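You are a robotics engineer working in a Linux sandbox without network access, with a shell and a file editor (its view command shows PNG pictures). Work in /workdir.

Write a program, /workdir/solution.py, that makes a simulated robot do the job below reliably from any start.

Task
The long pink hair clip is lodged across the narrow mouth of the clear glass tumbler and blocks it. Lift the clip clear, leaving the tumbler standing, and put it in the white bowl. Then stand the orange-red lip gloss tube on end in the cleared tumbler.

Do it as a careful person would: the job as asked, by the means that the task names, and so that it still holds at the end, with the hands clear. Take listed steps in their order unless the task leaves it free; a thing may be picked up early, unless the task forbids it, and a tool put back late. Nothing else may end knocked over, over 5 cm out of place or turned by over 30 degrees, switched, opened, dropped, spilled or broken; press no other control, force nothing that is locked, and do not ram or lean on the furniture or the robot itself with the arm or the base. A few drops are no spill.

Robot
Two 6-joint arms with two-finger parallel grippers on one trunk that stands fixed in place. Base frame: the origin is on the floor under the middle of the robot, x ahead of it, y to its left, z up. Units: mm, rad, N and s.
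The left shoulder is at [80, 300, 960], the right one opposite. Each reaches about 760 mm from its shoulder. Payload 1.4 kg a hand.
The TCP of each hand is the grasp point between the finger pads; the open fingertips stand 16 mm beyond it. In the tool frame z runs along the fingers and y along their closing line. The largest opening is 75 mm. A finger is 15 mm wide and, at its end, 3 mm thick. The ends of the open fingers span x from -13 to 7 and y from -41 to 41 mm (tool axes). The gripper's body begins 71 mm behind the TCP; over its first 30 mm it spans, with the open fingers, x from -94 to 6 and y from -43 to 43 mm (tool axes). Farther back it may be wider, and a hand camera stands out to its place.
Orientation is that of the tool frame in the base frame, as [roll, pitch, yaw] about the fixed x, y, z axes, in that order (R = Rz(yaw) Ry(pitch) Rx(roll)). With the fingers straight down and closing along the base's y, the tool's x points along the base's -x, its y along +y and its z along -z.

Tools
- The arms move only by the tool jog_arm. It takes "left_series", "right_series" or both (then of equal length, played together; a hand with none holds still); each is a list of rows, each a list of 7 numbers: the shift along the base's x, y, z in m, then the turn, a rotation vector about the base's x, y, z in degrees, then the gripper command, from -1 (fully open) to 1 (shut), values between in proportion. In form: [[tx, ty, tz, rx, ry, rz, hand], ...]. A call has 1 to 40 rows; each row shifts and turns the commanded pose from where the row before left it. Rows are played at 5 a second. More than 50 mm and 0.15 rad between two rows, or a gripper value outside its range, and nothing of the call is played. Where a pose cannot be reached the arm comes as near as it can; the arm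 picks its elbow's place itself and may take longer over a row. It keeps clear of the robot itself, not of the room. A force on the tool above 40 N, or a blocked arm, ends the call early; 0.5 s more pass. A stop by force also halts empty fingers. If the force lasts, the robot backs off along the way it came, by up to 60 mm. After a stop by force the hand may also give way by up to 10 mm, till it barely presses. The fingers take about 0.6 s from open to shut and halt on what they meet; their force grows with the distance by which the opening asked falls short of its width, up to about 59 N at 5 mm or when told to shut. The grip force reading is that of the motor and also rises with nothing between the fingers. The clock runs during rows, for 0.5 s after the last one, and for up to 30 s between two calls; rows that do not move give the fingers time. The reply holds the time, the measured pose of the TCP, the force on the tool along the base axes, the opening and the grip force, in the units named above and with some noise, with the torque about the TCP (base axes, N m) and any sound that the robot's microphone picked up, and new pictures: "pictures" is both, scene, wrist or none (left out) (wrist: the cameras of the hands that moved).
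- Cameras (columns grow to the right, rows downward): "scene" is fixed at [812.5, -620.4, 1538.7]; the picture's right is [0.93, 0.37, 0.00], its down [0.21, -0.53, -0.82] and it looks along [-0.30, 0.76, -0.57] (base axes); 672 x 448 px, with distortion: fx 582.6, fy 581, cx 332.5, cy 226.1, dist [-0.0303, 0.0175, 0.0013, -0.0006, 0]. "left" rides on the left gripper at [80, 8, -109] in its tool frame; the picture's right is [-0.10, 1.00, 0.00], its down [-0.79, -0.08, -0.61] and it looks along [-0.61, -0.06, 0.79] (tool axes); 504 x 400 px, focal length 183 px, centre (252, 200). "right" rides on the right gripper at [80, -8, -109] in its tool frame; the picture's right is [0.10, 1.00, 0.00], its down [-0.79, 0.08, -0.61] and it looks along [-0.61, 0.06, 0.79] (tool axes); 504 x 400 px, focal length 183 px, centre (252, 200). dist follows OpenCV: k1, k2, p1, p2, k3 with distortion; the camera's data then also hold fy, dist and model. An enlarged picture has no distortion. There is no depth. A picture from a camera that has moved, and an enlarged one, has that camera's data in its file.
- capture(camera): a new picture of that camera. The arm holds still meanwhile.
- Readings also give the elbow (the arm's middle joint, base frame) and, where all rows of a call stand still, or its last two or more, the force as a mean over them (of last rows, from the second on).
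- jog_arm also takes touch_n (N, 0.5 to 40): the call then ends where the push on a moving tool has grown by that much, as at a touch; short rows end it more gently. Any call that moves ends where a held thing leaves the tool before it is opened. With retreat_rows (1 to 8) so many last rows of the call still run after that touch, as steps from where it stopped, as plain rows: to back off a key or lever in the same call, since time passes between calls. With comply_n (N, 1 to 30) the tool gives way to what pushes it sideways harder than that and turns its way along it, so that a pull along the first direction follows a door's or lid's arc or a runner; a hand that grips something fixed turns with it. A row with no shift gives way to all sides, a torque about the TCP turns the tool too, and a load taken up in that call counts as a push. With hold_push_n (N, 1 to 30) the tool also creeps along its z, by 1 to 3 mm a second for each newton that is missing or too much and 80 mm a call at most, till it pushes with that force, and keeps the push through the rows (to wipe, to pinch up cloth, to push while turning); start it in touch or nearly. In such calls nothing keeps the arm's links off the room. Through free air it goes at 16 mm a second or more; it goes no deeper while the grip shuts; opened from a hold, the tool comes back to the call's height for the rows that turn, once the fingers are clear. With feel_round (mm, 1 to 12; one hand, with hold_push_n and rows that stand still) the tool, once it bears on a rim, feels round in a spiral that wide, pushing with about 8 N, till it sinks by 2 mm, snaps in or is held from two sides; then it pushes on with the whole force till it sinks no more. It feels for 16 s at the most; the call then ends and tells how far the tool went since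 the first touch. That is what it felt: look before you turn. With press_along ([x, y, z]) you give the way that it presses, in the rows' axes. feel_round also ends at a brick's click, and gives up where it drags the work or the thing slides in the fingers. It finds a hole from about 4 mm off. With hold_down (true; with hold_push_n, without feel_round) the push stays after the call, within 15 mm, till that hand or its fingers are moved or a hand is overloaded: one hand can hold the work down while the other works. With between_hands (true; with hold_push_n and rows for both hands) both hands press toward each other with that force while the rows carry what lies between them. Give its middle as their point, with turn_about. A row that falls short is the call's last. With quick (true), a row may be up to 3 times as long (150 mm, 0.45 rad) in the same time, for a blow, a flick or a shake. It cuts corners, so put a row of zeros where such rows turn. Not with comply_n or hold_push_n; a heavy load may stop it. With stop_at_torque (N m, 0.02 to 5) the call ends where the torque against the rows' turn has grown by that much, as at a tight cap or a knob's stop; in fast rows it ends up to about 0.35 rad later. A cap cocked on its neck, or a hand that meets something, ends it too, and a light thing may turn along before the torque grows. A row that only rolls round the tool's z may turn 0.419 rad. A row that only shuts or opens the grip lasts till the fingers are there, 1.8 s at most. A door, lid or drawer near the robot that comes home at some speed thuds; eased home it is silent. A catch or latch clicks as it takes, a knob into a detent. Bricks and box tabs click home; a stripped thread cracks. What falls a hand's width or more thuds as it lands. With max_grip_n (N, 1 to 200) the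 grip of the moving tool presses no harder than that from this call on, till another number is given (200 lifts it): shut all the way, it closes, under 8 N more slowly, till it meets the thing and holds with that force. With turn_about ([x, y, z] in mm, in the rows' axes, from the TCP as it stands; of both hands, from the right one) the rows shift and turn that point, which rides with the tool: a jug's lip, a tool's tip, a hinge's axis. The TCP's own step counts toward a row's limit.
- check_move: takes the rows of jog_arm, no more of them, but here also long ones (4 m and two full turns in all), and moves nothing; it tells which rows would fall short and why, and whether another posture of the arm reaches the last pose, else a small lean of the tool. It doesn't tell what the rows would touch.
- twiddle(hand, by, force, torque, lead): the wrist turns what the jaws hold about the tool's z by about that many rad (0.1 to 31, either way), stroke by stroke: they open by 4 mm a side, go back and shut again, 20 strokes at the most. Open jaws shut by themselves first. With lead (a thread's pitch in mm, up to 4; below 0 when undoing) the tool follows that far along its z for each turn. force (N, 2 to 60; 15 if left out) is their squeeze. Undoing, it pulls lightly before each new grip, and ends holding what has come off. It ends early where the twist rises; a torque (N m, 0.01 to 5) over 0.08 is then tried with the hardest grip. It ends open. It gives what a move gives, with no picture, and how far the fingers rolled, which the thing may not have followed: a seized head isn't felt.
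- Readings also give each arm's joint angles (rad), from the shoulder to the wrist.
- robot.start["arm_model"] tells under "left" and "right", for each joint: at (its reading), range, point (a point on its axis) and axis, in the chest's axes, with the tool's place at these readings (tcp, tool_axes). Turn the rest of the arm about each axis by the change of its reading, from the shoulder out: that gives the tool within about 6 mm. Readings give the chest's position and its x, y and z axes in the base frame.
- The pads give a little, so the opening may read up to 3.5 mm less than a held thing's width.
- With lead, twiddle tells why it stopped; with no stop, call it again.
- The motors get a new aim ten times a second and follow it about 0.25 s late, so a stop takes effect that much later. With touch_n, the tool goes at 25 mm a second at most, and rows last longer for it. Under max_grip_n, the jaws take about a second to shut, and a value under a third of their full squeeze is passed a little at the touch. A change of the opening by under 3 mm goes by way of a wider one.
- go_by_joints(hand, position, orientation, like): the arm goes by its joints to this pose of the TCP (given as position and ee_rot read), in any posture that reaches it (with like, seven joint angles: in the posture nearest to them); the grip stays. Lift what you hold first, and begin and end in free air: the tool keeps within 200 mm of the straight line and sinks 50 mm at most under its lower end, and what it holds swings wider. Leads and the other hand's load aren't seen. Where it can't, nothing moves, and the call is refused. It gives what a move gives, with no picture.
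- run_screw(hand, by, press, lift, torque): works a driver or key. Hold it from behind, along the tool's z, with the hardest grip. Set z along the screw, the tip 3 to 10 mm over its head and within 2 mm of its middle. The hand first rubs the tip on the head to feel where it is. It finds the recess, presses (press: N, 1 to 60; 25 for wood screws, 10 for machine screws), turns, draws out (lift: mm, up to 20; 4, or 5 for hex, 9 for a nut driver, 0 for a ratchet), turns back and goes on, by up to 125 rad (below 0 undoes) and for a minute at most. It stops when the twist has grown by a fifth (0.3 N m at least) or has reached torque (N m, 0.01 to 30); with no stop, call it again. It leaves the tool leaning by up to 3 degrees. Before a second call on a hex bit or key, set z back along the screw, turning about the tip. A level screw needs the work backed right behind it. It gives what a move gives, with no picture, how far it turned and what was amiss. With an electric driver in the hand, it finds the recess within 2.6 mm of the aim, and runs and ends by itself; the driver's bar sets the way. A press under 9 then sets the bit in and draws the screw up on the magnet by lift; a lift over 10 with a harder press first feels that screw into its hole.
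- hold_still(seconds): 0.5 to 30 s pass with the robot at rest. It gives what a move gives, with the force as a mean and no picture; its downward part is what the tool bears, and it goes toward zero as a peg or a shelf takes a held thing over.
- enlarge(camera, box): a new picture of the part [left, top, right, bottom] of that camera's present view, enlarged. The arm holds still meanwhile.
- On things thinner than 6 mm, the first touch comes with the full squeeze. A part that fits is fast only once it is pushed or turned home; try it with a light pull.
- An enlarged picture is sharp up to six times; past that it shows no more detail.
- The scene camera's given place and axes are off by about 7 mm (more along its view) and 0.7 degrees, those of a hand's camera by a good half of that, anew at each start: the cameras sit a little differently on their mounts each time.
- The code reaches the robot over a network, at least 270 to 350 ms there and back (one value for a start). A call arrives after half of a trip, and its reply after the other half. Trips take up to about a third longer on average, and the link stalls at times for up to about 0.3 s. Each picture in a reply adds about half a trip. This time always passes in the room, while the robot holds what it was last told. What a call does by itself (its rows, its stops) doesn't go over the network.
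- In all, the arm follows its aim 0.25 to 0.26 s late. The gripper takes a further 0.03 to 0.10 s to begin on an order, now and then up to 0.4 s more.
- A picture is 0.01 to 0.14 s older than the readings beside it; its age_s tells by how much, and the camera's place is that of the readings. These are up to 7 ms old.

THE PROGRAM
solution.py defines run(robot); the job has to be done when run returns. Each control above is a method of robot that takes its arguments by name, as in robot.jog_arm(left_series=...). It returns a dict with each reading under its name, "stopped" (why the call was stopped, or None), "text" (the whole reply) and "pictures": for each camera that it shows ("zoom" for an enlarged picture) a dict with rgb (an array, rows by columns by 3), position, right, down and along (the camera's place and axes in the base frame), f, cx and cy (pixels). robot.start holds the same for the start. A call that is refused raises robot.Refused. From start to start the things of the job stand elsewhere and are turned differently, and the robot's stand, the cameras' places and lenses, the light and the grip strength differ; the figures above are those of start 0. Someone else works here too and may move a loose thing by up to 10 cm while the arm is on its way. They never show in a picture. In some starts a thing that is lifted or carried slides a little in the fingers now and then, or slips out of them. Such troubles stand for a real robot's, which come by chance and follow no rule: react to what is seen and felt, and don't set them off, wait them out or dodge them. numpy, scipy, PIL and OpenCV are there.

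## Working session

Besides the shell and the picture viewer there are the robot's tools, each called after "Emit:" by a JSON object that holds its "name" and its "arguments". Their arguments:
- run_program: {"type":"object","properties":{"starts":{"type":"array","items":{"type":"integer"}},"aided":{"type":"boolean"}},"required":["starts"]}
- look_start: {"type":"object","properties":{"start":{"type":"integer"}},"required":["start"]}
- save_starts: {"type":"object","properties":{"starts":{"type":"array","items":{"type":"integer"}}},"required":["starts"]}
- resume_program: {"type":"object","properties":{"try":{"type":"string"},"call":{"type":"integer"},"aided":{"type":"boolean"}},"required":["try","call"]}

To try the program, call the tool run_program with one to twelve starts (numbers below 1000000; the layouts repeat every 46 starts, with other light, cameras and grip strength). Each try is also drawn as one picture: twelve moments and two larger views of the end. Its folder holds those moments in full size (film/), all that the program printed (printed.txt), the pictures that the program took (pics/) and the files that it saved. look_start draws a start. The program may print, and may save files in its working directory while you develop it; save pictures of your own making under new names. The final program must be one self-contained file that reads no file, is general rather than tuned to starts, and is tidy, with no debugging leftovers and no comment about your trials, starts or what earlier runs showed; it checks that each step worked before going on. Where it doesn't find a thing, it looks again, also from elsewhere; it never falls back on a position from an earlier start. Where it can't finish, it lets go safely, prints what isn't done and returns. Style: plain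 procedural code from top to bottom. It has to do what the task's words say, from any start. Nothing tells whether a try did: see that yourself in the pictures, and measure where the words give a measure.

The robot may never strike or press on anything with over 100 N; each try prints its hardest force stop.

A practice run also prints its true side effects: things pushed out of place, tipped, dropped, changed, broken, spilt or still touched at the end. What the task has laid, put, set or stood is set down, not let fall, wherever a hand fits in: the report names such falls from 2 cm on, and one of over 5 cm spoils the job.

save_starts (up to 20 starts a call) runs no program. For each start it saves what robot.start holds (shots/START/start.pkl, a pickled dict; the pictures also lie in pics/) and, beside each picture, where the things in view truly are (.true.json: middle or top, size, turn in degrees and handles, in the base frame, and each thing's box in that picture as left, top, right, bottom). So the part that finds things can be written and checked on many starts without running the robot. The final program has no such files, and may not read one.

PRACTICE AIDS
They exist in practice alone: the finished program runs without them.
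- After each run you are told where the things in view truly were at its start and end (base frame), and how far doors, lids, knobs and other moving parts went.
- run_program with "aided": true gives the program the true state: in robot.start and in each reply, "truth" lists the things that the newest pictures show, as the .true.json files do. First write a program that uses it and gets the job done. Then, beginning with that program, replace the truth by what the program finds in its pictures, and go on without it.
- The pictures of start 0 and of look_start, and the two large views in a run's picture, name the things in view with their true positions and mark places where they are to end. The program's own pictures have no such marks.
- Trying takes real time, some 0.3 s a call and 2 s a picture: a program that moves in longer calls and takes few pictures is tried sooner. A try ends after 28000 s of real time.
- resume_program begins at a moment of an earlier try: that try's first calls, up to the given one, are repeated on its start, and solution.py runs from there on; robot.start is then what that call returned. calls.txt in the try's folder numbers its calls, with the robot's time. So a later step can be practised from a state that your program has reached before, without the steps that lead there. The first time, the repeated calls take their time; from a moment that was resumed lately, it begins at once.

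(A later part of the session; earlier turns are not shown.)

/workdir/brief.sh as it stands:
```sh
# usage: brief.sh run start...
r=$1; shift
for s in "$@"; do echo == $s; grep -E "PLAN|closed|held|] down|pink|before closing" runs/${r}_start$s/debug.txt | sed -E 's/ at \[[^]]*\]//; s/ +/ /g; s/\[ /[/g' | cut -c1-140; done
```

Emit:
{"name": "run_program", "arguments": {"starts": [18,25,20,21,26,14,17,19], "aided": true}}

```text
start 18: the program ran to its end; ended at 297 s after 202 calls; force stops 0; side effects: none; picture: runs/018_start18/film.png
truly, at the start (base frame, mm): banana hair clip middle [625.0, 250.0, 922.0], turned 156.0 degrees; mixing dish middle [706.0, 61.0, 843.0], turned -33.0 degrees; lip gloss tube middle [690.0, -70.0, 850.0], turned -180.0 degrees; tumbler middle [627.0, 255.0, 866.0], turned 156.0 degrees; banana hair clip clasp middle [622.0, 255.0, 932.0], turned to -0.0 degrees (shut 0.0, open 100.0); fitness watch middle [655.0, -225.0, 829.0], turned -120.0 degrees; charging puck middle [653.0, -228.0, 823.0], turned 180.0 degrees; end vanity drawer middle [653.0, 342.0, 687.0], slid to 0.0 (shut 0.0, open 330.0); shallow vanity drawer middle [654.0, -294.0, 687.0], slid to 0.0 (shut 0.0, open 330.0); watch cord middle [741.0, -284.0, 877.0]; lip gloss tube cap middle [690.0, -70.0, 890.0], turned -180.0 degrees; blush case lid middle [776.0, -285.0, 868.0], turned to -0.0 degrees (shut 0.0, open 110.0); blush case middle [776.0, -285.0, 853.0], turned -80.0 degrees; balm tin lid middle [778.0, -284.0, 838.0], turned -120.0 degrees; balm tin middle [778.0, -284.0, 830.0], turned -120.0 degrees; dark hair ribbon middle [237.0, 655.0, 1053.0], its own corners [[216.0, 639.0, 927.0], [251.0, 641.0, 925.0], [254.0,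 682.0, 938.0], [221.0, 668.0, 935.0]], 12% lying open
truly, at the end (base frame, mm): banana hair clip middle [719.0, 61.0, 856.0], turned 88.0 degrees; mixing dish middle [705.0, 61.0, 843.0], turned -35.0 degrees; lip gloss tube middle [629.0, 258.0, 862.0], turned 100.0 degrees; tumbler middle [627.0, 255.0, 866.0], turned 156.0 degrees; lip gloss tube cap middle [629.0, 258.0, 902.0], turned 100.0 degrees; fitness watch middle [655.0, -225.0, 829.0], turned -120.0 degrees; charging puck middle [653.0, -228.0, 823.0], turned 180.0 degrees; dark hair ribbon middle [237.0, 655.0, 1053.0], its own corners [[216.0, 639.0, 927.0], [251.0, 641.0, 925.0], [254.0, 682.0, 938.0], [221.0, 668.0, 935.0]], 12% lying open; tiger hair ribbon middle [168.0, 645.0, 1094.0], its own corners [[131.0, 646.0, 1012.0], [193.0, 636.0, 1006.0], [196.0, 637.0, 1022.0], [140.0, 676.0, 1020.0]], 13% lying open; watch cord middle [741.0, -284.0, 877.0]; cat figurine middle [372.0, 698.0, 1152.0], turned 0.0 degrees; pillar candle middle [322.0, 706.0, 1171.0], turned -180.0 degrees; sheep figurine middle [515.0, 699.0, 1137.0], turned 0.0 degrees; end vanity drawer middle [653.0, 342.0, 687.0], slid to 0.0 (shut 0.0, open 330.0); pillar candle middle [274.0, 707.0, 1171.0], turned 180.0 degrees; soap bar middle [745.0, -426.0, 834.0], turned -72.0 degrees
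truly, parts that move: banana hair clip clasp turns from 0 (shut) to 100 (open) degrees: -0 at the start, -0 to -0 on the way, -0 at the end; end vanity drawer slides from 0 (shut) to 330 (open) mm: 0 at the start, 0 to 0 on the way, 0 at the end; shallow vanity drawer slides from 0 (shut) to 330 (open) mm: 0 at the start, 0 to 0 on the way, 0 at the end; blush case lid turns from 0 (shut) to 110 (open) degrees: -0 at the start, -0 to -0 on the way, -0 at the end
The tube has slipped out of the fingers.
The hair clip lies in the bowl and the lip gloss tube stands in the tumbler.

start 25: the program ran to its end; ended at 251 s after 152 calls; force stops 0; side effects: none; picture: runs/018_start25/film.png
truly, at the start (base frame, mm): banana hair clip middle [579.0, 324.0, 922.0], turned -101.0 degrees; mixing dish middle [568.0, 92.0, 843.0], turned 87.0 degrees; lip gloss tube middle [740.0, -20.0, 850.0], turned -180.0 degrees; tumbler middle [574.0, 325.0, 866.0], turned -101.0 degrees; banana hair clip clasp middle [575.0, 320.0, 932.0], turned to -0.0 degrees (shut 0.0, open 100.0); fitness watch middle [705.0, -175.0, 829.0], turned -120.0 degrees; charging puck middle [703.0, -178.0, 823.0], turned 180.0 degrees; shallow vanity drawer middle [704.0, -244.0, 687.0], slid to 0.0 (shut 0.0, open 330.0); end vanity drawer middle [703.0, 392.0, 687.0], slid to 0.0 (shut 0.0, open 330.0); watch cord middle [791.0, -234.0, 877.0]; soap bar middle [795.0, -376.0, 834.0], turned -72.0 degrees; blush case lid middle [826.0, -235.0, 868.0], turned to -0.0 degrees (shut 0.0, open 110.0); blush case middle [826.0, -235.0, 853.0], turned -80.0 degrees; balm tin lid middle [828.0, -234.0, 838.0], turned -120.0 degrees; balm tin middle [828.0, -234.0, 830.0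], turned -120.0 degrees; lip gloss tube cap middle [740.0, -20.0, 890.0], turned -180.0 degrees
truly, at the end (base frame, mm): banana hair clip middle [579.0, 91.0, 856.0], turned -84.0 degrees; mixing dish middle [568.0, 92.0, 843.0], turned 87.0 degrees; lip gloss tube middle [572.0, 325.0, 862.0], turned 71.0 degrees; tumbler middle [574.0, 325.0, 866.0], turned -101.0 degrees; lip gloss tube cap middle [572.0, 325.0, 902.0], turned 71.0 degrees; banana hair clip clasp middle [572.0, 85.0, 863.0], turned to -0.0 degrees (shut 0.0, open 100.0); dark hair ribbon middle [287.0, 705.0, 1053.0], its own corners [[266.0, 689.0, 927.0], [301.0, 691.0, 925.0], [304.0, 732.0, 938.0], [271.0, 718.0, 935.0]], 12% lying open; washcloth middle [142.0, -592.0, 825.0], its own corners [[290.0, -535.0, 823.0], [10.0, -510.0, 823.0], [8.0, -516.0, 829.0], [287.0, -540.0, 829.0]], 53% lying open; fitness watch middle [705.0, -175.0, 829.0], turned -120.0 degrees; charging puck middle [703.0, -178.0, 823.0], turned 180.0 degrees; tiger hair ribbon middle [218.0, 695.0, 1094.0], its own corners [[181.0, 696.0, 1012.0], [243.0, 686.0, 1006.0], [246.0, 687.0, 1022.0], [190.0, 726.0, 1020.0]], 13% lying open; black hair ribbon middle [303.0, 589.0, 1326.0], its own corners [[267.0, 593.0, 1215.0], [310.0, 587.0, 1208.0], [333.0, 595.0, 1233.0], [285.0, 587.0, 1226.0]], 7% lying open; floral hair ribbon middle [231.0, 587.0, 1316.0], its own corners [[189.0, 593.0, 1187.0], [253.0, 574.0, 1179.0], [274.0, 595.0, 1225.0], [203.0, 584.0, 1215.0]], 7% lying open; cat figurine middle [422.0, 748.0, 1152.0], turned 0.0 degrees
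truly, parts that move: banana hair clip clasp turns from 0 (shut) to 100 (open) degrees: -0 at the start, -0 to -0 on the way, -0 at the end; shallow vanity drawer slides from 0 (shut) to 330 (open) mm: 0 at the start, 0 to 0 on the way, 0 at the end; end vanity drawer slides from 0 (shut) to 330 (open) mm: 0 at the start, 0 to 0 on the way, 0 at the end; blush case lid turns from 0 (shut) to 110 (open) degrees: -0 at the start, -0 to -0 on the way, -0 at the end
The tube has slipped out of the fingers.
The hair clip lies in the bowl and the lip gloss tube stands in the tumbler.

start 20: the program ran to its end; ended at 227 s after 154 calls; force stops 0; side effects: none; picture: runs/018_start20/film.png
truly, at the start (base frame, mm): banana hair clip middle [525.0, 247.0, 922.0], turned -47.0 degrees; mixing dish middle [687.0, 241.0, 843.0], turned -27.0 degrees; lip gloss tube middle [690.0, -20.0, 850.0], turned -180.0 degrees; tumbler middle [521.0, 244.0, 866.0], turned -47.0 degrees; banana hair clip clasp middle [526.0, 242.0, 932.0], turned to -0.0 degrees (shut 0.0, open 100.0); fitness watch middle [655.0, -175.0, 829.0], turned -120.0 degrees; charging puck middle [653.0, -178.0, 823.0], turned 180.0 degrees; shallow vanity drawer middle [654.0, -244.0, 687.0], slid to 0.0 (shut 0.0, open 330.0); end vanity drawer middle [653.0, 392.0, 687.0], slid to 0.0 (shut 0.0, open 330.0); watch cord middle [741.0, -234.0, 877.0]; soap bar middle [745.0, -376.0, 834.0], turned -72.0 degrees; blush case lid middle [776.0, -235.0, 868.0], turned to -0.0 degrees (shut 0.0, open 110.0); blush case middle [776.0, -235.0, 853.0], turned -80.0 degrees; balm tin lid middle [778.0, -234.0, 838.0], turned -120.0 degrees; balm tin middle [778.0, -234.0, 830.0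], turned -120.0 degrees; lip gloss tube cap middle [690.0, -20.0, 890.0], turned -180.0 degrees
truly, at the end (base frame, mm): banana hair clip middle [696.0, 237.0, 856.0], turned -118.0 degrees; mixing dish middle [687.0, 241.0, 843.0], turned -25.0 degrees; tumbler middle [521.0, 244.0, 866.0], turned -47.0 degrees; lip gloss tube cap middle [522.0, 243.0, 902.0], turned -134.0 degrees; fitness watch middle [655.0, -175.0, 829.0], turned -120.0 degrees; charging puck middle [653.0, -178.0, 823.0], turned 180.0 degrees; banana hair clip clasp middle [688.0, 236.0, 863.0], turned to -0.0 degrees (shut 0.0, open 100.0); watch cord middle [741.0, -234.0, 877.0]; black hair ribbon middle [253.0, 589.0, 1326.0], its own corners [[217.0, 593.0, 1215.0], [260.0, 587.0, 1208.0], [283.0, 595.0, 1233.0], [235.0, 587.0, 1226.0]], 7% lying open; soap bar middle [745.0, -376.0, 834.0], turned -72.0 degrees; tiger hair ribbon middle [168.0, 695.0, 1094.0], its own corners [[131.0, 696.0, 1012.0], [193.0, 686.0, 1006.0], [196.0, 687.0, 1022.0], [140.0, 726.0, 1020.0]], 13% lying open; floral hair ribbon middle [181.0, 587.0, 1316.0], its own corners [[139.0, 593.0, 1187.0], [203.0, 574.0, 1179.0], [224.0, 595.0, 1225.0], [153.0, 584.0, 1215.0]], 7% lying open; cat figurine middle [372.0, 748.0, 1152.0], turned 0.0 degrees; blush case lid middle [776.0, -235.0, 868.0], turned to -0.0 degrees (shut 0.0, open 110.0); shallow vanity drawer middle [654.0, -244.0, 687.0], slid to 0.0 (shut 0.0, open 330.0); blush case middle [776.0, -235.0, 853.0], turned -80.0 degrees
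truly, parts that move: banana hair clip clasp turns from 0 (shut) to 100 (open) degrees: -0 at the start, -0 to -0 on the way, -0 at the end; shallow vanity drawer slides from 0 (shut) to 330 (open) mm: 0 at the start, 0 to 0 on the way, 0 at the end; end vanity drawer slides from 0 (shut) to 330 (open) mm: 0 at the start, 0 to 0 on the way, 0 at the end; blush case lid turns from 0 (shut) to 110 (open) degrees: -0 at the start, -0 to -0 on the way, -0 at the end
The tube has slipped out of the fingers.
The hair clip lies in the bowl and the lip gloss tube stands in the tumbler.

start 21: the program ran to its end; ended at 207 s after 105 calls; force stops 0; side effects: hair clip was dropped, not set down; banana hair clip was let fall 5 cm into its place; picture: runs/018_start21/film.png
truly, at the start (base frame, mm): banana hair clip middle [526.0, 270.0, 922.0], turned 77.0 degrees; mixing dish middle [616.0, 110.0, 843.0], turned 42.0 degrees; lip gloss tube middle [690.0, -70.0, 850.0], turned -180.0 degrees; tumbler middle [531.0, 269.0, 866.0], turned 77.0 degrees; banana hair clip clasp middle [530.0, 274.0, 932.0], turned to -0.0 degrees (shut 0.0, open 100.0); fitness watch middle [655.0, -225.0, 829.0], turned -120.0 degrees; charging puck middle [653.0, -228.0, 823.0], turned 180.0 degrees; shallow vanity drawer middle [654.0, -294.0, 687.0], slid to 0.0 (shut 0.0, open 330.0); end vanity drawer middle [653.0, 342.0, 687.0], slid to 0.0 (shut 0.0, open 330.0); watch cord middle [741.0, -284.0, 877.0]; lip gloss tube cap middle [690.0, -70.0, 890.0], turned -180.0 degrees; soap bar middle [745.0, -426.0, 834.0], turned -72.0 degrees; blush case lid middle [776.0, -285.0, 868.0], turned to -0.0 degrees (shut 0.0, open 110.0); blush case middle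 [776.0, -285.0, 853.0], turned -80.0 degrees; balm tin lid middle [778.0, -284.0, 838.0], turned -120.0 degrees; balm tin middle [778.0, -284.0, 830.0], turned -120.0 degrees
truly, at the end (base frame, mm): banana hair clip middle [532.0, 247.0, 877.0], turned 5.0 degrees; mixing dish middle [616.0, 110.0, 843.0], turned 42.0 degrees; lip gloss tube middle [690.0, -70.0, 850.0], turned -180.0 degrees; tumbler middle [529.0, 239.0, 866.0], turned 57.0 degrees; banana hair clip clasp middle [536.0, 237.0, 872.0], turned to -0.0 degrees (shut 0.0, open 100.0); fitness watch middle [655.0, -225.0, 829.0], turned -120.0 degrees; charging puck middle [653.0, -228.0, 823.0], turned 180.0 degrees; dark hair ribbon middle [237.0, 655.0, 1053.0], its own corners [[216.0, 639.0, 927.0], [251.0, 641.0, 925.0], [254.0, 682.0, 938.0], [221.0, 668.0, 935.0]], 12% lying open; tiger hair ribbon middle [168.0, 645.0, 1094.0], its own corners [[131.0, 646.0, 1012.0], [193.0, 636.0, 1006.0], [196.0, 637.0, 1022.0], [140.0, 676.0, 1020.0]], 13% lying open; watch cord middle [741.0, -284.0, 877.0]; black hair ribbon middle [253.0, 539.0, 1326.0], its own corners [[217.0, 543.0, 1215.0], [260.0, 537.0, 1208.0], [283.0, 545.0, 1233.0], [235.0, 537.0, 1226.0]], 7% lying open; cat figurine middle [372.0, 698.0, 1152.0], turned 0.0 degrees; floral hair ribbon middle [181.0, 537.0, 1316.0], its own corners [[139.0, 543.0, 1187.0], [203.0, 524.0, 1179.0], [224.0, 545.0, 1225.0], [153.0, 534.0, 1215.0]], 7% lying open; pillar candle middle [322.0, 706.0, 1171.0], turned -180.0 degrees; sheep figurine middle [515.0, 699.0, 1137.0], turned 0.0 degrees; lip gloss tube cap middle [690.0, -70.0, 890.0], turned -180.0 degrees
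truly, parts that move: banana hair clip clasp turns from 0 (shut) to 100 (open) degrees: -0 at the start, -0 to -0 on the way, -0 at the end; shallow vanity drawer slides from 0 (shut) to 330 (open) mm: 0 at the start, 0 to 0 on the way, 0 at the end; end vanity drawer slides from 0 (shut) to 330 (open) mm: 0 at the start, 0 to 0 on the way, 0 at the end; blush case lid turns from 0 (shut) to 110 (open) degrees: -0 at the start, -0 to -0 on the way, -0 at the end
The clip has slipped out of the fingers.
The fingers have no proper hold on the clip.
The fingers did not get round the clip.
Stopping: neither hand can take the clip and reach the bowl with it.
Not done: the hair clip is not in the bowl.
Not done: the lip gloss tube does not stand in the tumbler.

start 26: the program ran to its end; ended at 147 s after 67 calls; force stops 0; side effects: hair clip was dropped, not set down; banana hair clip was let fall 6 cm into its place; picture: runs/018_start26/film.png
truly, at the start (base frame, mm): banana hair clip middle [662.0, 281.0, 922.0], turned 36.0 degrees; mixing dish middle [647.0, 82.0, 843.0], turned 165.0 degrees; lip gloss tube middle [690.0, -70.0, 850.0], turned -180.0 degrees; tumbler middle [665.0, 277.0, 866.0], turned 36.0 degrees; fitness watch middle [655.0, -225.0, 829.0], turned -120.0 degrees; charging puck middle [653.0, -228.0, 823.0], turned 180.0 degrees; banana hair clip clasp middle [667.0, 282.0, 932.0], turned to -0.0 degrees (shut 0.0, open 100.0); shallow vanity drawer middle [654.0, -294.0, 687.0], slid to 0.0 (shut 0.0, open 330.0); end vanity drawer middle [653.0, 342.0, 687.0], slid to 0.0 (shut 0.0, open 330.0); watch cord middle [741.0, -284.0, 877.0]; soap bar middle [745.0, -426.0, 834.0], turned -72.0 degrees; lip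 gloss tube cap middle [690.0, -70.0, 890.0], turned -180.0 degrees; blush case lid middle [776.0, -285.0, 868.0], turned to -0.0 degrees (shut 0.0, open 110.0); blush case middle [776.0, -285.0, 853.0], turned -80.0 degrees; balm tin lid middle [778.0, -284.0, 838.0], turned -120.0 degrees; balm tin middle [778.0, -284.0, 830.0], turned -120.0 degrees
truly, at the end (base frame, mm): banana hair clip middle [660.0, 259.0, 879.0], turned 102.0 degrees; mixing dish middle [647.0, 82.0, 843.0], turned 165.0 degrees; lip gloss tube middle [690.0, -70.0, 850.0], turned -180.0 degrees; tumbler middle [665.0, 277.0, 866.0], turned 36.0 degrees; banana hair clip clasp middle [668.0, 266.0, 876.0], turned to -0.0 degrees (shut 0.0, open 100.0); fitness watch middle [655.0, -225.0, 829.0], turned -120.0 degrees; dark hair ribbon middle [237.0, 655.0, 1053.0], its own corners [[216.0, 639.0, 927.0], [251.0, 641.0, 925.0], [254.0, 682.0, 938.0], [221.0, 668.0, 935.0]], 12% lying open; tiger hair ribbon middle [168.0, 645.0, 1094.0], its own corners [[131.0, 646.0, 1012.0], [193.0, 636.0, 1006.0], [196.0, 637.0, 1022.0], [140.0, 676.0, 1020.0]], 13% lying open; watch cord middle [741.0, -284.0, 877.0]; black hair ribbon middle [253.0, 539.0, 1326.0], its own corners [[217.0, 543.0, 1215.0], [260.0, 537.0, 1208.0], [283.0, 545.0, 1233.0], [235.0, 537.0, 1226.0]], 7% lying open; floral hair ribbon middle [181.0, 537.0, 1316.0], its own corners [[139.0, 543.0, 1187.0], [203.0, 524.0, 1179.0], [224.0, 545.0, 1225.0], [153.0, 534.0, 1215.0]], 7% lying open; pillar candle middle [322.0, 706.0, 1171.0], turned -180.0 degrees; lip gloss tube cap middle [690.0, -70.0, 890.0], turned -180.0 degrees; soap bar middle [745.0, -426.0, 834.0], turned -72.0 degrees; end vanity drawer middle [653.0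, 342.0, 687.0], slid to 0.0 (shut 0.0, open 330.0); blush case lid middle [776.0, -285.0, 868.0], turned to -0.0 degrees (shut 0.0, open 110.0)
truly, parts that move: banana hair clip clasp turns from 0 (shut) to 100 (open) degrees: -0 at the start, -0 to -0 on the way, -0 at the end; shallow vanity drawer slides from 0 (shut) to 330 (open) mm: 0 at the start, 0 to 0 on the way, 0 at the end; end vanity drawer slides from 0 (shut) to 330 (open) mm: 0 at the start, 0 to 0 on the way, 0 at the end; blush case lid turns from 0 (shut) to 110 (open) degrees: -0 at the start, -0 to -0 on the way, -0 at the end
The clip has slipped out of the fingers.
Stopping: neither hand can take the clip and reach the bowl with it.
Not done: the hair clip is not in the bowl.
Not done: the lip gloss tube does not stand in the tumbler.

start 14: the program ran to its end; ended at 603 s after 312 calls; force stops 2, the hardest at 40 N; side effects: tumbler tipped; tumbler was pushed out of place; picture: runs/018_start14/film.png
truly, at the start (base frame, mm): banana hair clip middle [564.0, 292.0, 922.0], turned -154.0 degrees; mixing dish middle [583.0, 142.0, 843.0], turned 45.0 degrees; lip gloss tube middle [690.0, -120.0, 850.0], turned -180.0 degrees; tumbler middle [562.0, 296.0, 866.0], turned -154.0 degrees; banana hair clip clasp middle [559.0, 292.0, 932.0], turned to -0.0 degrees (shut 0.0, open 100.0); fitness watch middle [655.0, -275.0, 829.0], turned -120.0 degrees; charging puck middle [653.0, -278.0, 823.0], turned 180.0 degrees; end vanity drawer middle [653.0, 292.0, 687.0], slid to 0.0 (shut 0.0, open 330.0); shallow vanity drawer middle [654.0, -344.0, 687.0], slid to 0.0 (shut 0.0, open 330.0); lip gloss tube cap middle [690.0, -120.0, 890.0], turned -180.0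 degrees; watch cord middle [741.0, -334.0, 877.0]; blush case middle [776.0, -335.0, 853.0], turned -80.0 degrees; dark hair ribbon middle [237.0, 605.0, 1053.0], its own corners [[216.0, 589.0, 927.0], [251.0, 591.0, 925.0], [254.0, 632.0, 938.0], [221.0, 618.0, 935.0]], 12% lying open; balm tin lid middle [778.0, -334.0, 838.0], turned -120.0 degrees; balm tin middle [778.0, -334.0, 830.0], turned -120.0 degrees; tiger hair ribbon middle [168.0, 595.0, 1094.0], its own corners [[131.0, 596.0, 1012.0], [193.0, 586.0, 1006.0], [196.0, 587.0, 1022.0], [140.0, 626.0, 1020.0]], 13% lying open
truly, at the end (base frame, mm): banana hair clip middle [529.0, 71.0, 836.0], turned -120.0 degrees; mixing dish middle [592.0, 133.0, 843.0], turned 47.0 degrees; lip gloss tube middle [690.0, -120.0, 850.0], turned -180.0 degrees; tumbler middle [544.0, 56.0, 857.0], turned -107.0 degrees; dark hair ribbon middle [237.0, 605.0, 1053.0], its own corners [[216.0, 589.0, 927.0], [251.0, 591.0, 925.0], [254.0, 632.0, 938.0], [221.0, 618.0, 935.0]], 12% lying open; banana hair clip clasp middle [526.0, 61.0, 839.0], turned to -0.0 degrees (shut 0.0, open 100.0); fitness watch middle [655.0, -275.0, 829.0], turned -120.0 degrees; cat figurine middle [372.0, 648.0, 1152.0], turned 0.0 degrees; tiger hair ribbon middle [168.0, 595.0, 1094.0], its own corners [[131.0, 596.0, 1012.0], [193.0, 586.0, 1006.0], [196.0, 587.0, 1022.0], [140.0, 626.0, 1020.0]], 13% lying open; sheep figurine middle [515.0, 649.0, 1137.0], turned 0.0 degrees; black hair ribbon middle [253.0, 489.0, 1326.0], its own corners [[217.0, 493.0, 1215.0], [260.0, 487.0, 1208.0], [283.0, 495.0, 1233.0], [235.0, 487.0, 1226.0]], 7% lying open; pillar candle middle [322.0, 656.0, 1171.0], turned -180.0 degrees; toadstool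 figurine middle [438.0, 671.0, 1167.0], turned 0.0 degrees; pillar candle middle [274.0, 657.0, 1171.0], turned 180.0 degrees; swab box middle [568.0, 644.0, 1156.0], turned 0.0 degrees; lip gloss tube cap middle [690.0, -120.0, 890.0], turned -180.0 degrees
truly, parts that move: banana hair clip clasp turns from 0 (shut) to 100 (open) degrees: -0 at the start, -0 to -0 on the way, -0 at the end; end vanity drawer slides from 0 (shut) to 330 (open) mm: 0 at the start, 0 to 0 on the way, 0 at the end; shallow vanity drawer slides from 0 (shut) to 330 (open) mm: 0 at the start, 0 to 0 on the way, 0 at the end; blush case lid turns from 0 (shut) to 110 (open) degrees: -0 at the start, -0 to -0 on the way, -0 at the end
The clip has slipped out of the fingers.
The left arm was stopped: stopped in row 13 (left hand): the held thing left the tool; the commanded pose is now the measured one
The clip has slipped out of the fingers.
The left arm was stopped: stopped in row 17 (left hand): the force on the tool passed its limit at 40 N (the readings are from after the stop); the commanded pose is now the measured one
The left arm was stopped: stopped in row 1 (left hand): the force on the tool passed its limit at 40 N (the readings are from after the stop); the commanded pose is now the measured one
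The clip has slipped out of the fingers.
The fingers did not get round the clip.
The left arm was stopped: stopped in row 3 (left hand): the arm was blocked (hand on something outside); the commanded pose is now the measured one
The left arm was stopped: stopped in row 5 (left hand): the arm was blocked (hand on something outside); the commanded pose is now the measured one
The left arm was stopped: stopped in row 3 (left hand): the arm was blocked (hand on something outside); the commanded pose is now the measured one
The left arm was stopped: stopped in row 2 (left hand): the arm was blocked (hand on something outside); the commanded pose is now the measured one
The left arm was stopped: stopped in row 3 (left hand): the arm was blocked (hand on something outside); the commanded pose is now the measured one
The left arm was stopped: stopped in row 5 (left hand): the arm was blocked (hand on something outside); the commanded pose is now the measured one
Setting the clip down on the counter.
The left arm was stopped: stopped in row 5 (left hand): the held thing left the tool; the commanded pose is now the measured one
The fingers did not get round the clip.
The left arm was stopped: stopped in row 6 (left hand): the held thing left the tool; the commanded pose is now the measured one
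The fingers did not get round the clip.
The left arm was stopped: stopped in row 6 (left hand): the held thing left the tool; the commanded pose is now the measured one
The fingers did not get round the clip.
Stopping: the clip would not go into the bowl.
Not done: the hair clip is not in the bowl.
Not done: the lip gloss tube does not stand in the tumbler.

start 17: the program ran to its end; ended at 238 s after 129 calls; force stops 0; side effects: hair clip on the floor; picture: runs/018_start17/film.png
truly, at the start (base frame, mm): banana hair clip middle [515.0, 206.0, 922.0], turned -121.0 degrees; mixing dish middle [732.0, 204.0, 843.0], turned -16.0 degrees; lip gloss tube middle [690.0, -20.0, 850.0], turned -180.0 degrees; tumbler middle [511.0, 209.0, 866.0], turned -121.0 degrees; banana hair clip clasp middle [511.0, 204.0, 932.0], turned to -0.0 degrees (shut 0.0, open 100.0); fitness watch middle [655.0, -175.0, 829.0], turned -120.0 degrees; charging puck middle [653.0, -178.0, 823.0], turned 180.0 degrees; shallow vanity drawer middle [654.0, -244.0, 687.0], slid to 0.0 (shut 0.0, open 330.0); end vanity drawer middle [653.0, 392.0, 687.0], slid to 0.0 (shut 0.0, open 330.0); watch cord middle [741.0, -234.0, 877.0]; soap bar middle [745.0, -376.0, 834.0], turned -72.0 degrees; blush case lid middle [776.0, -235.0, 868.0], turned to -0.0 degrees (shut 0.0, open 110.0); blush case middle [776.0, -235.0, 853.0], turned -80.0 degrees; balm tin lid middle [778.0, -234.0, 838.0], turned -120.0 degrees; balm tin middle [778.0, -234.0, 830.0], turned -120.0 degrees; lip gloss tube cap middle [690.0, -20.0, 890.0], turned -180.0 degrees
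truly, at the end (base frame, mm): banana hair clip middle [295.0, 97.0, 10.0], turned -169.0 degrees; mixing dish middle [732.0, 204.0, 843.0], turned -16.0 degrees; lip gloss tube middle [690.0, -20.0, 850.0], turned -180.0 degrees; tumbler middle [511.0, 209.0, 866.0], turned -121.0 degrees; fitness watch middle [655.0, -175.0, 829.0], turned -120.0 degrees; dark hair ribbon middle [237.0, 705.0, 1053.0], its own corners [[216.0, 689.0, 927.0], [251.0, 691.0, 925.0], [254.0, 732.0, 938.0], [221.0, 718.0, 935.0]], 12% lying open; watch cord middle [741.0, -234.0, 877.0]; black hair ribbon middle [253.0, 589.0, 1326.0], its own corners [[217.0, 593.0, 1215.0], [260.0, 587.0, 1208.0], [283.0, 595.0, 1233.0], [235.0, 587.0, 1226.0]], 7% lying open; soap bar middle [745.0, -376.0, 834.0], turned -72.0 degrees; tiger hair ribbon middle [168.0, 695.0, 1094.0], its own corners [[131.0, 696.0, 1012.0], [193.0, 686.0, 1006.0], [196.0, 687.0, 1022.0], [140.0, 726.0, 1020.0]], 13% lying open; cat figurine middle [372.0, 748.0, 1152.0], turned 0.0 degrees; floral hair ribbon middle [181.0, 587.0, 1316.0], its own corners [[139.0, 593.0, 1187.0], [203.0, 574.0, 1179.0], [224.0, 595.0, 1225.0], [153.0, 584.0, 1215.0]], 7% lying open; blush case lid middle [776.0, -235.0, 868.0], turned to -0.0 degrees (shut 0.0, open 110.0); end vanity drawer middle [653.0, 392.0, 687.0], slid to 0.0 (shut 0.0, open 330.0); shallow vanity drawer middle [654.0, -244.0, 687.0], slid to 0.0 (shut 0.0, open 330.0); blush case middle [776.0, -235.0, 853.0], turned -80.0 degrees
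truly, parts that move: banana hair clip clasp turns from 0 (shut) to 100 (open) degrees: -0 at the start, -0 to -0 on the way, -0 at the end; shallow vanity drawer slides from 0 (shut) to 330 (open) mm: 0 at the start, 0 to 0 on the way, 0 at the end; end vanity drawer slides from 0 (shut) to 330 (open) mm: 0 at the start, 0 to 0 on the way, 0 at the end; blush case lid turns from 0 (shut) to 110 (open) degrees: -0 at the start, -0 to -0 on the way, -0 at the end
The clip has slipped out of the fingers.
Stopping: the left hand's camera does not make out the clip.
Not done: the hair clip is not in the bowl.
Not done: the lip gloss tube does not stand in the tumbler.

start 19: the program ran to its end; ended at 176 s after 115 calls; force stops 0; side effects: none; picture: runs/018_start19/film.png
truly, at the start (base frame, mm): banana hair clip middle [566.0, 180.0, 922.0], turned 96.0 degrees; mixing dish middle [722.0, 85.0, 843.0], turned 142.0 degrees; lip gloss tube middle [740.0, -70.0, 850.0], turned -180.0 degrees; tumbler middle [571.0, 181.0, 866.0], turned 96.0 degrees; banana hair clip clasp middle [568.0, 185.0, 932.0], turned to -0.0 degrees (shut 0.0, open 100.0); fitness watch middle [705.0, -225.0, 829.0], turned -120.0 degrees; charging puck middle [703.0, -228.0, 823.0], turned 180.0 degrees; shallow vanity drawer middle [704.0, -294.0, 687.0], slid to 0.0 (shut 0.0, open 330.0); end vanity drawer middle [703.0, 342.0, 687.0], slid to 0.0 (shut 0.0, open 330.0); watch cord middle [791.0, -284.0, 877.0]; dark hair ribbon middle [287.0, 655.0, 1053.0], its own corners [[266.0, 639.0, 927.0], [301.0, 641.0, 925.0], [304.0, 682.0, 938.0], [271.0, 668.0, 935.0]], 12% lying open; lip gloss tube cap middle [740.0, -70.0, 890.0], turned -180.0 degrees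; soap bar middle [795.0, -426.0, 834.0], turned -72.0 degrees; blush case lid middle [826.0, -285.0, 868.0], turned to -0.0 degrees (shut 0.0, open 110.0); blush case middle [826.0, -285.0, 853.0], turned -80.0 degrees; balm tin lid middle [828.0, -284.0, 838.0], turned -120.0 degrees
truly, at the end (base frame, mm): banana hair clip middle [734.0, 81.0, 856.0], turned 83.0 degrees; mixing dish middle [722.0, 84.0, 843.0], turned 140.0 degrees; lip gloss tube middle [574.0, 166.0, 862.0], turned -149.0 degrees; tumbler middle [572.0, 182.0, 866.0], turned 99.0 degrees; lip gloss tube cap middle [574.0, 166.0, 902.0], turned -149.0 degrees; tiger hair ribbon middle [218.0, 645.0, 1094.0], its own corners [[181.0, 646.0, 1012.0], [243.0, 636.0, 1006.0], [246.0, 637.0, 1022.0], [190.0, 676.0, 1020.0]], 13% lying open; fitness watch middle [705.0, -225.0, 829.0], turned -120.0 degrees; charging puck middle [703.0, -228.0, 823.0], turned 180.0 degrees; cat figurine middle [422.0, 698.0, 1152.0], turned 0.0 degrees; pillar candle middle [372.0, 706.0, 1171.0], turned -180.0 degrees; rose hair ribbon middle [153.0, 540.0, 1301.0], its own corners [[107.0, 545.0, 1154.0], [168.0, 534.0, 1144.0], [200.0, 558.0, 1205.0], [136.0, 537.0, 1188.0]], 7% lying open; pillar candle middle [324.0, 707.0, 1171.0], turned 180.0 degrees; toadstool figurine middle [488.0, 721.0, 1167.0], turned 0.0 degrees; sheep figurine middle [565.0, 699.0, 1137.0], turned 0.0 degrees; washcloth middle [142.0, -642.0, 825.0], its own corners [[290.0, -585.0, 823.0], [10.0, -560.0, 823.0], [8.0, -566.0, 829.0], [287.0, -590.0, 829.0]], 53% lying open; watch cord middle [791.0, -284.0, 877.0]
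truly, parts that move: banana hair clip clasp turns from 0 (shut) to 100 (open) degrees: -0 at the start, -0 to -0 on the way, -0 at the end; shallow vanity drawer slides from 0 (shut) to 330 (open) mm: 0 at the start, 0 to 0 on the way, 0 at the end; end vanity drawer slides from 0 (shut) to 330 (open) mm: 0 at the start, 0 to 0 on the way, 0 at the end; blush case lid turns from 0 (shut) to 110 (open) degrees: -0 at the start, -0 to -0 on the way, -0 at the end
The hair clip lies in the bowl and the lip gloss tube stands in the tumbler.
```

```bash
cd /workdir && bash brief.sh 018 21 26 14 17 | cut -c1-170 | head -120
```

```text
== 21
[9 6s] PLAN clip left bowl 1.42 open 44 [0. -0. 3.] tilt 25 side 0 bend 64 | tilt 47 side 0 bend 52 [636. 117. 851.] [0. -22.]
[16 21s] PLAN clip left bowl 1.31 open 44 [0. -0. 3.] tilt 25 side 0 bend 67 | tilt 47 side 0 bend 54 [629. 114. 850.] [0. -22.]
[26 37s] before closing 14 lean 0.0 err [-0.7 2.5 -2.3] true tilt 0 foot 912.0 dyaw 1 off goal [0.3 1.1 -0.1] [-0.1 0.3 0.3]
[27 40s] closed 20.80 21.20
[42 63s] pink share left 0.00 lean 0.1 err [-20.4 -6.4 137.8] true tilt 90 foot 832.0 dyaw 1
[48 76s] PLAN clip left bowl 19.75 open 42 [-0. 46. -1.] tilt 28 side -25 bend 62 | tilt 70 side 0 bend 106 [597. 115. 861.] [0. 40.]
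[54 84s] PLAN clip left bowl 19.65 open 42 [-0. 46. -1.] tilt 28 side -24 bend 65 | tilt 70 side 0 bend 107 [595. 116. 861.] [0. 40.]
[64 102s] before closing 43 lean 91.0 err [-5.4 1.5 -1.9] true tilt 90 foot 832.0 dyaw 0 off goal [0.8 0.7 1. ] [0.3 0.1 -0.1]
[65 106s] closed 4.60 24.00
[74 115s] PLAN clip left bowl 17.19 open 67 [1. -21. 18.] tilt 27 side -3 bend 69 | tilt 33 side 0 bend 31 [602. 114. 857.] [0. 12.]
[80 127s] PLAN clip left bowl 17.56 open 57 [-12. 22. 19.] tilt 38 side 4 bend 85 | tilt 27 side -25 bend 49 [598. 124. 856.] [-48. 31.]
[97 154s] PLAN none
[104 179s] PLAN none
== 26
[15 14s] PLAN clip left bowl 3.38 open 48 [3. -0. 9.] tilt 33 side 22 bend 33 | tilt 47 side 0 bend 43 [657. 79. 850.] [0. -22.]
[22 29s] PLAN clip left bowl 3.82 open 50 [3. -0. 12.] tilt 38 side 30 bend 40 | tilt 47 side 0 bend 43 [655. 72. 849.] [0. -22.]
[35 51s] before closing 16 lean 0.0 err [1.4 -0.9 -2.9] true tilt 0 foot 912.0 dyaw -1 off goal [0.9 0.4 -4.2] [0.2 0.1 0.1]
[36 54s] closed 21.10 22.70
[39 57s] held 17 0.82 w 21.10 moved [2.2 1.5 2.2] [-0.8 -2.6 -2.2] lean 29.6 err [1.8 -1.6 -0.3] true tilt 27 foot 942.0 dyaw 3
[52 81s] pink share left 0.00 lean 29.2 err [-27.4 23.4 137.1] true tilt 97 foot 831.0 dyaw -64
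[59 94s] PLAN clip left bowl 27.97 open 43 [-4. 39. -4.] tilt 79 side 39 bend 55 | tilt 84 side 50 bend 93 [634. 81. 875.] [50. 40.]
[66 124s] PLAN none
== 14
[9 6s] PLAN clip left bowl 1.80 open 42 [0. -0. 4.] tilt 26 side 8 bend 47 | tilt 47 side 0 bend 70 [601. 144. 851.] [0. 22.]
[16 23s] PLAN clip left bowl 2.07 open 42 [0. -0. 4.] tilt 26 side 8 bend 50 | tilt 47 side 0 bend 75 [588. 147. 851.] [0. 22.]
[27 44s] before closing 14 lean 0.0 err [-10. 3.3 -5.5] true tilt 0 foot 912.0 dyaw 0 off goal [0.7 -0.6 1.1] [-0.2 -0.1 -0.3]
[28 47s] closed 20.70 25.10
[31 50s] held 15 0.90 w 20.70 moved [1.2 -0.2 0.6] [0.8 1.5 -2.5] lean 6.1 err [-10.4 3.5 -4.9] true tilt 0 foot 948.0 dyaw 2
[47 88s] pink share left 0.00 lean 48.6 err [-38.5 14.6 120.6] true tilt 87 foot 832.0 dyaw -33
[53 101s] PLAN clip left bowl 14.79 open 35 [0. -45. 10.] tilt 32 side 6 bend 69 | tilt 15 side 11 bend 49 [559. 135. 856.] [11. -40.]
[59 110s] PLAN clip left bowl 13.87 open 35 [0. -45. 10.] tilt 33 side 7 bend 69 | tilt 15 side 11 bend 51 [555. 135. 856.] [11. -40.]
[71 130s] before closing 47 lean 83.9 err [-17.3 11.5 -2.6] true tilt 87 foot 832.0 dyaw -152 off goal [-0. 0.3 0.9] [-0. 0. 0.]
[72 132s] closed 21.90 24.90
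[82 146s] pink share left 0.00 lean 82.8 err [-20.1 15.9 57.6] true tilt 106 foot 833.0 dyaw -170
[86 150s] PLAN clip left bowl 15.85 open 38 [-1. 47. 6.] tilt 32 side 21 bend 71 | tilt 40 side -0 bend 63 [559. 130. 854.] [0. 40.]
[92 164s] PLAN clip left bowl 18.74 open 38 [2. 47. 4.] tilt 35 side 29 bend 54 | tilt 50 side -0 bend 68 [558. 130. 853.] [0. 40.]
[106 189s] before closing 77 lean 105.5 err [-20.9 13.7 -2.1] true tilt 91 foot 832.0 dyaw 56 off goal [-0.7 -0.5 -0.7] [-0.4 0. -0.2]
[107 196s] closed 23.80 23.80
[110 202s] held 78 -0.09 w 20.20 moved [0. 0. 0.] [0. 0. 0.] lean 109.5 err [0.2 -22.7 29.6] true tilt 91 foot 831.0 dyaw 57
[121 226s] pink share left 0.00 lean 41.0 err [-29.8 -169.8 76.2] true tilt 91 foot 831.0 dyaw -66
[131 248s] PLAN clip left bowl 13.22 open 52 [0. 21. 4.] tilt 34 side 10 bend 44 | tilt 63 side -50 bend 111 [567. 158. 877.] [50. 40.]
[135 258s] PLAN clip left bowl 12.60 open 64 [-8. -1. 20.] tilt 22 side -20 bend 31 | tilt 34 side 0 bend 63 [552. 142. 861.] [-59. 31.]
[148 283s] PLAN clip left bowl 12.89 open 68 [-4. -11. 15.] tilt 22 side -19 bend 32 | tilt 34 side 0 bend 66 [556. 136. 861.] [-59. 31.]
[152 292s] PLAN clip left bowl 12.53 open 50 [2. 21. 5.] tilt 23 side 14 bend 48 | tilt 58 side -50 bend 109 [565. 156. 877.] [50. 40.]
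[166 316s] before closing 125 lean 93.5 err [-24.4 5.3 -2.6] true tilt 91 foot 831.0 dyaw -1 off goal [0.4 -0.7 -1.2] [-0.3 0.1 0. ]
[167 322s] closed 39.70 23.60
[172 331s] held 126 0.81 w 35.90 moved [9.4 7.1 -3.8] [-2.8 -6.8 1. ] lean 102.2 err [-15.8 12.6 4.3] true tilt 101 foot 948.0 dyaw -7
[177 344s] held 130 0.40 w 28.50 moved [0. 0. 0.] [0. 0. 0.] lean 89.7 err [-18.2 6.1 11.5] true tilt 81 foot 863.0 dyaw 1
[188 364s] held 133 0.46 w 24.80 moved [0. 0. 0.] [0. 0. 0.] lean 90.3 err [-17.5 3.6 12.5] true tilt 88 foot 847.0 dyaw -5
[191 370s] held 134 0.42 w 24.70 moved [0. 0. 0.] [0. 0. 0.] lean 90.4 err [-16.5 2.7 12.2] true tilt 88 foot 849.0 dyaw -4
[194 375s] held 135 0.45 w 24.30 moved [0. 0. 0.] [0. 0. 0.] lean 90.5 err [-16.4 2.3 12.2] true tilt 89 foot 853.0 dyaw -5
[198 381s] held 138 0.44 w 24.30 moved [0. 0. 0.] [0. 0. 0.] lean 90.4 err [-16.2 3. 12.7] true tilt 88 foot 853.0 dyaw -5
[203 391s] held 139 0.41 w 24.40 moved [0. 0. 0.] [0. 0. 0.] lean 90.4 err [-17.8 3.2 13.2] true tilt 88 foot 848.0 dyaw -5
[208 398s] held 142 0.45 w 24.40 moved [0. 0. 0.] [0. 0. 0.] lean 90.4 err [-16.3 2.7 14.7] true tilt 88 foot 862.0 dyaw -5
[211 407s] held 143 0.51 w 24.40 moved [0. 0. 0.] [0. 0. 0.] lean 92.4 err [-15.3 1.9 13.6] true tilt 91 foot 873.0 dyaw -7
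[219 421s] held 144 0.43 w 23.50 moved [0. 0. 0.] [0. 0. 0.] lean 89.8 err [-17.8 1.9 12.6] true tilt 89 foot 835.0 dyaw -8
[222 427s] held 145 0.44 w 22.10 moved [0. 0. 0.] [0. 0. 0.] lean 91.5 err [-16.1 1.5 14.1] true tilt 91 foot 836.0 dyaw -14
[230 441s] held 146 -0.05 w 6.10 moved [0. 0. 0.] [0. 0. 0.] lean 89.9 err [-24.4 -15.2 17.1] true tilt 131 foot 844.0 dyaw 39
[233 446s] held 147 -0.03 w 6.10 moved [0. 0. 0.] [0. 0. 0.] lean 91.8 err [-23.2 -15.2 17.7] true tilt 133 foot 845.0 dyaw 38
[241 459s] held 148 -0.04 w 6.00 moved [0. 0. 0.] [0. 0. 0.] lean 89.6 err [-26. -17.8 16.1] true tilt 132 foot 844.0 dyaw 40
[255 481s] pink share left 0.00 lean 90.6 err [29.3 -67. 59.5] true tilt 99 foot 823.0 dyaw 98
[265 498s] PLAN clip left bowl 6.61 open 60 [8. 0. 19.] tilt 36 side 8 bend 81 | tilt 25 side -25 bend 53 [565. 135. 856.] [48. 31.]
[269 507s] PLAN clip left bowl 6.61 open 60 [8. 0. 19.] tilt 36 side 8 bend 82 | tilt 25 side -25 bend 53 [565. 135. 855.] [48. 31.]
[281 529s] PLAN clip left bowl 6.87 open 60 [8. 0. 19.] tilt 17 side 9 bend 46 | tilt 46 side 0 bend 56 [580. 148. 858.] [59. -31.]
[285 539s] PLAN clip left bowl 6.87 open 60 [8. 0. 19.] tilt 17 side 8 bend 47 | tilt 46 side 0 bend 75 [585. 137. 857.] [59. -31.]
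[296 566s] PLAN clip left bowl 7.07 open 60 [8. 11. 19.] tilt 26 side 8 bend 69 | tilt 27 side -25 bend 66 [568. 129. 854.] [48. 31.]
[300 575s] PLAN clip left bowl 7.07 open 60 [8. 11. 19.] tilt 26 side 7 bend 71 | tilt 27 side -25 bend 47 [564. 134. 853.] [48. 31.]
== 17
[9 6s] PLAN clip left bowl 5.19 open 42 [0. -11. 4.] tilt 26 side 8 bend 73 | tilt 56 side 0 bend 27 [751. 196. 865.] [0. 31.]
[16 24s] PLAN clip left bowl 4.03 open 42 [0. -0. 4.] tilt 36 side 8 bend 85 | tilt 57 side 0 bend 29 [742. 193. 857.] [0. 22.]
[25 40s] before closing 16 lean 0.0 err [-1.2 -5.5 -2.7] true tilt 0 foot 912.0 dyaw 2 off goal [-0.2 -0.6 -0. ] [-0.1 0. -0.4]
[26 42s] closed 21.00 22.50
[30 47s] held 17 0.87 w 21.00 moved [1.5 -0.1 -0.6] [4. -0.4 -3.2] lean 2.5 err [-2.6 -5.5 -0.1] true tilt 0 foot 945.0 dyaw 2
[45 75s] pink share left 0.00 lean 2.8 err [208.3 53.6 976.4] true tilt 0 foot 0.0 dyaw 51
```

View /workdir/runs/018_start14/film.png

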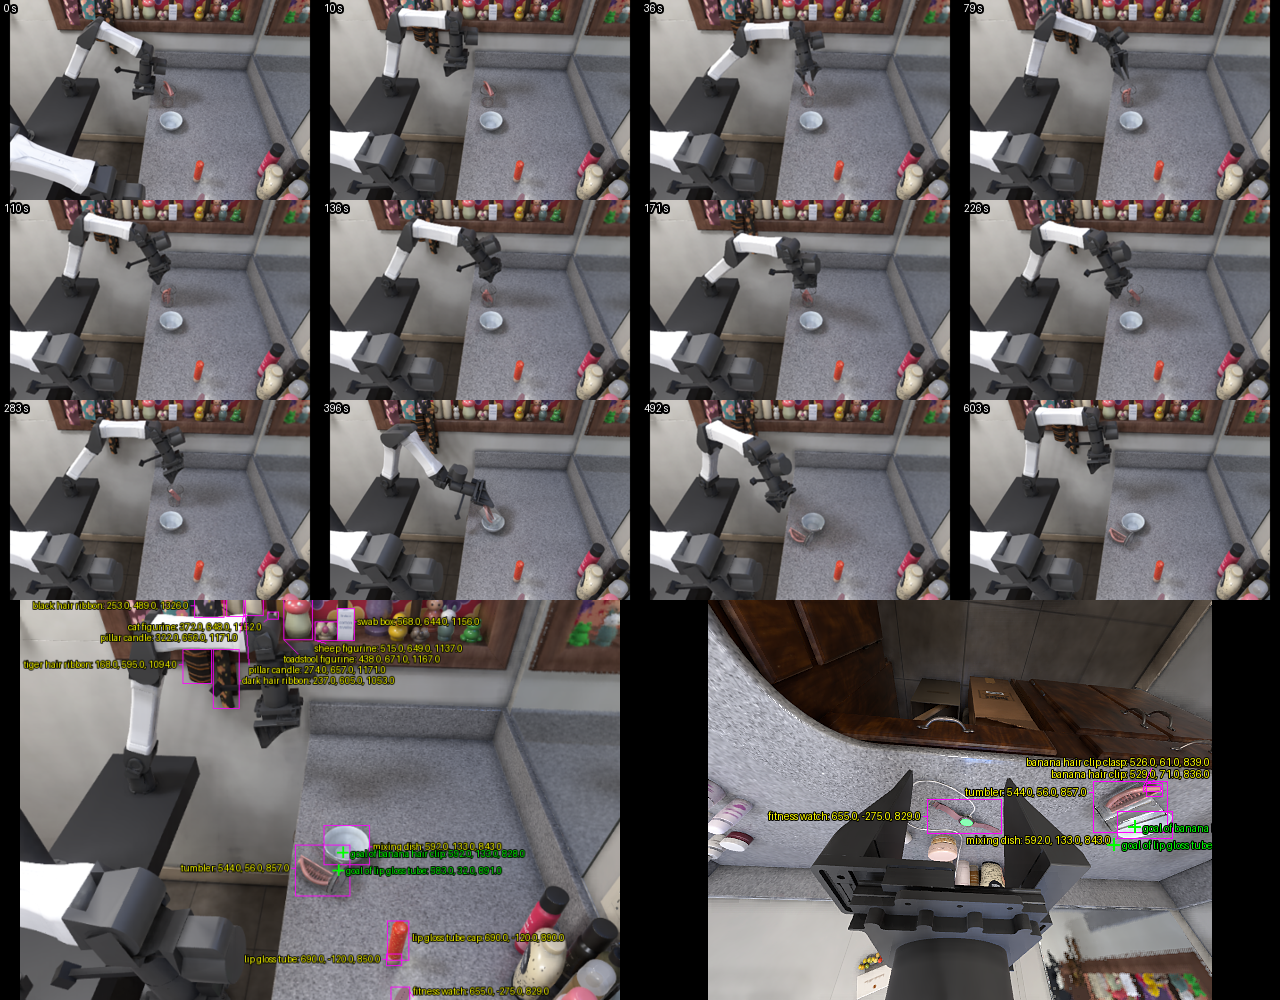

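```bash
cd /workdir && ls runs | sed 's/_.*//' | uniq -c | tr '\n' ' '; echo; for d in runs/*; do if grep -q "slipped\|left the tool" $d/printed.txt 2>/dev/null && ! grep -q DROPPED $d/debug.txt; then echo "== $d"; cut -c1-130 $d/printed.txt | head -5; fi; done
```

```text
      2 003       1 004       4 005       1 006       1 007       5 008       8 009       7 010       6 011      12 012       8 013       8 014       8 015      12 016       7 017       8 018 
== runs/008_start32
The left arm was stopped: stopped in row 6 (left hand): the held thing left the tool; the commanded pose is now the measured one
The hair clip lies in the bowl and the lip gloss tube stands in the tumbler.
== runs/010_start13
The left arm was stopped: stopped in row 3 (left hand): the held thing left the tool; the commanded pose is now the measured one
The clip has slipped out of the fingers.
Traceback (most recent call last):
== runs/011_start27
The left arm was stopped: stopped in row 1 (left hand): the arm was blocked (hand on something outside); the commanded pose is now
The bowl is not seen where it stood; looking for it.
The right arm was stopped: stopped in row 1 (right hand): the held thing left the tool; the commanded pose is now the measured one
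The tube has slipped out of the fingers.
The hair clip lies in the bowl and the lip gloss tube stands in the tumbler.
== runs/012_start57
The left arm was stopped: stopped in row 8 (left hand): the held thing left the tool; the commanded pose is now the measured one
The tube has slipped out of the fingers.
The hair clip lies in the bowl and the lip gloss tube stands in the tumbler.
== runs/015_start33
The right arm was stopped: stopped in row 8 (right hand): the held thing left the tool; the commanded pose is now the measured one
The tube has slipped out of the fingers.
The hair clip lies in the bowl and the lip gloss tube stands in the tumbler.
== runs/017_start16
The left arm was stopped: stopped in row 1 (left hand): the held thing left the tool; the commanded pose is now the measured one
The clip has slipped out of the fingers.
The hair clip lies in the bowl and the lip gloss tube stands in the tumbler.
== runs/017_start32
The left arm was stopped: stopped in row 7 (left hand): the held thing left the tool; the commanded pose is now the measured one
The tube has slipped out of the fingers.
The hair clip lies in the bowl and the lip gloss tube stands in the tumbler.
== runs/017_start62
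The left arm was stopped: stopped in row 1 (left hand): the held thing left the tool; the commanded pose is now the measured one
The hair clip lies in the bowl and the lip gloss tube stands in the tumbler.
```

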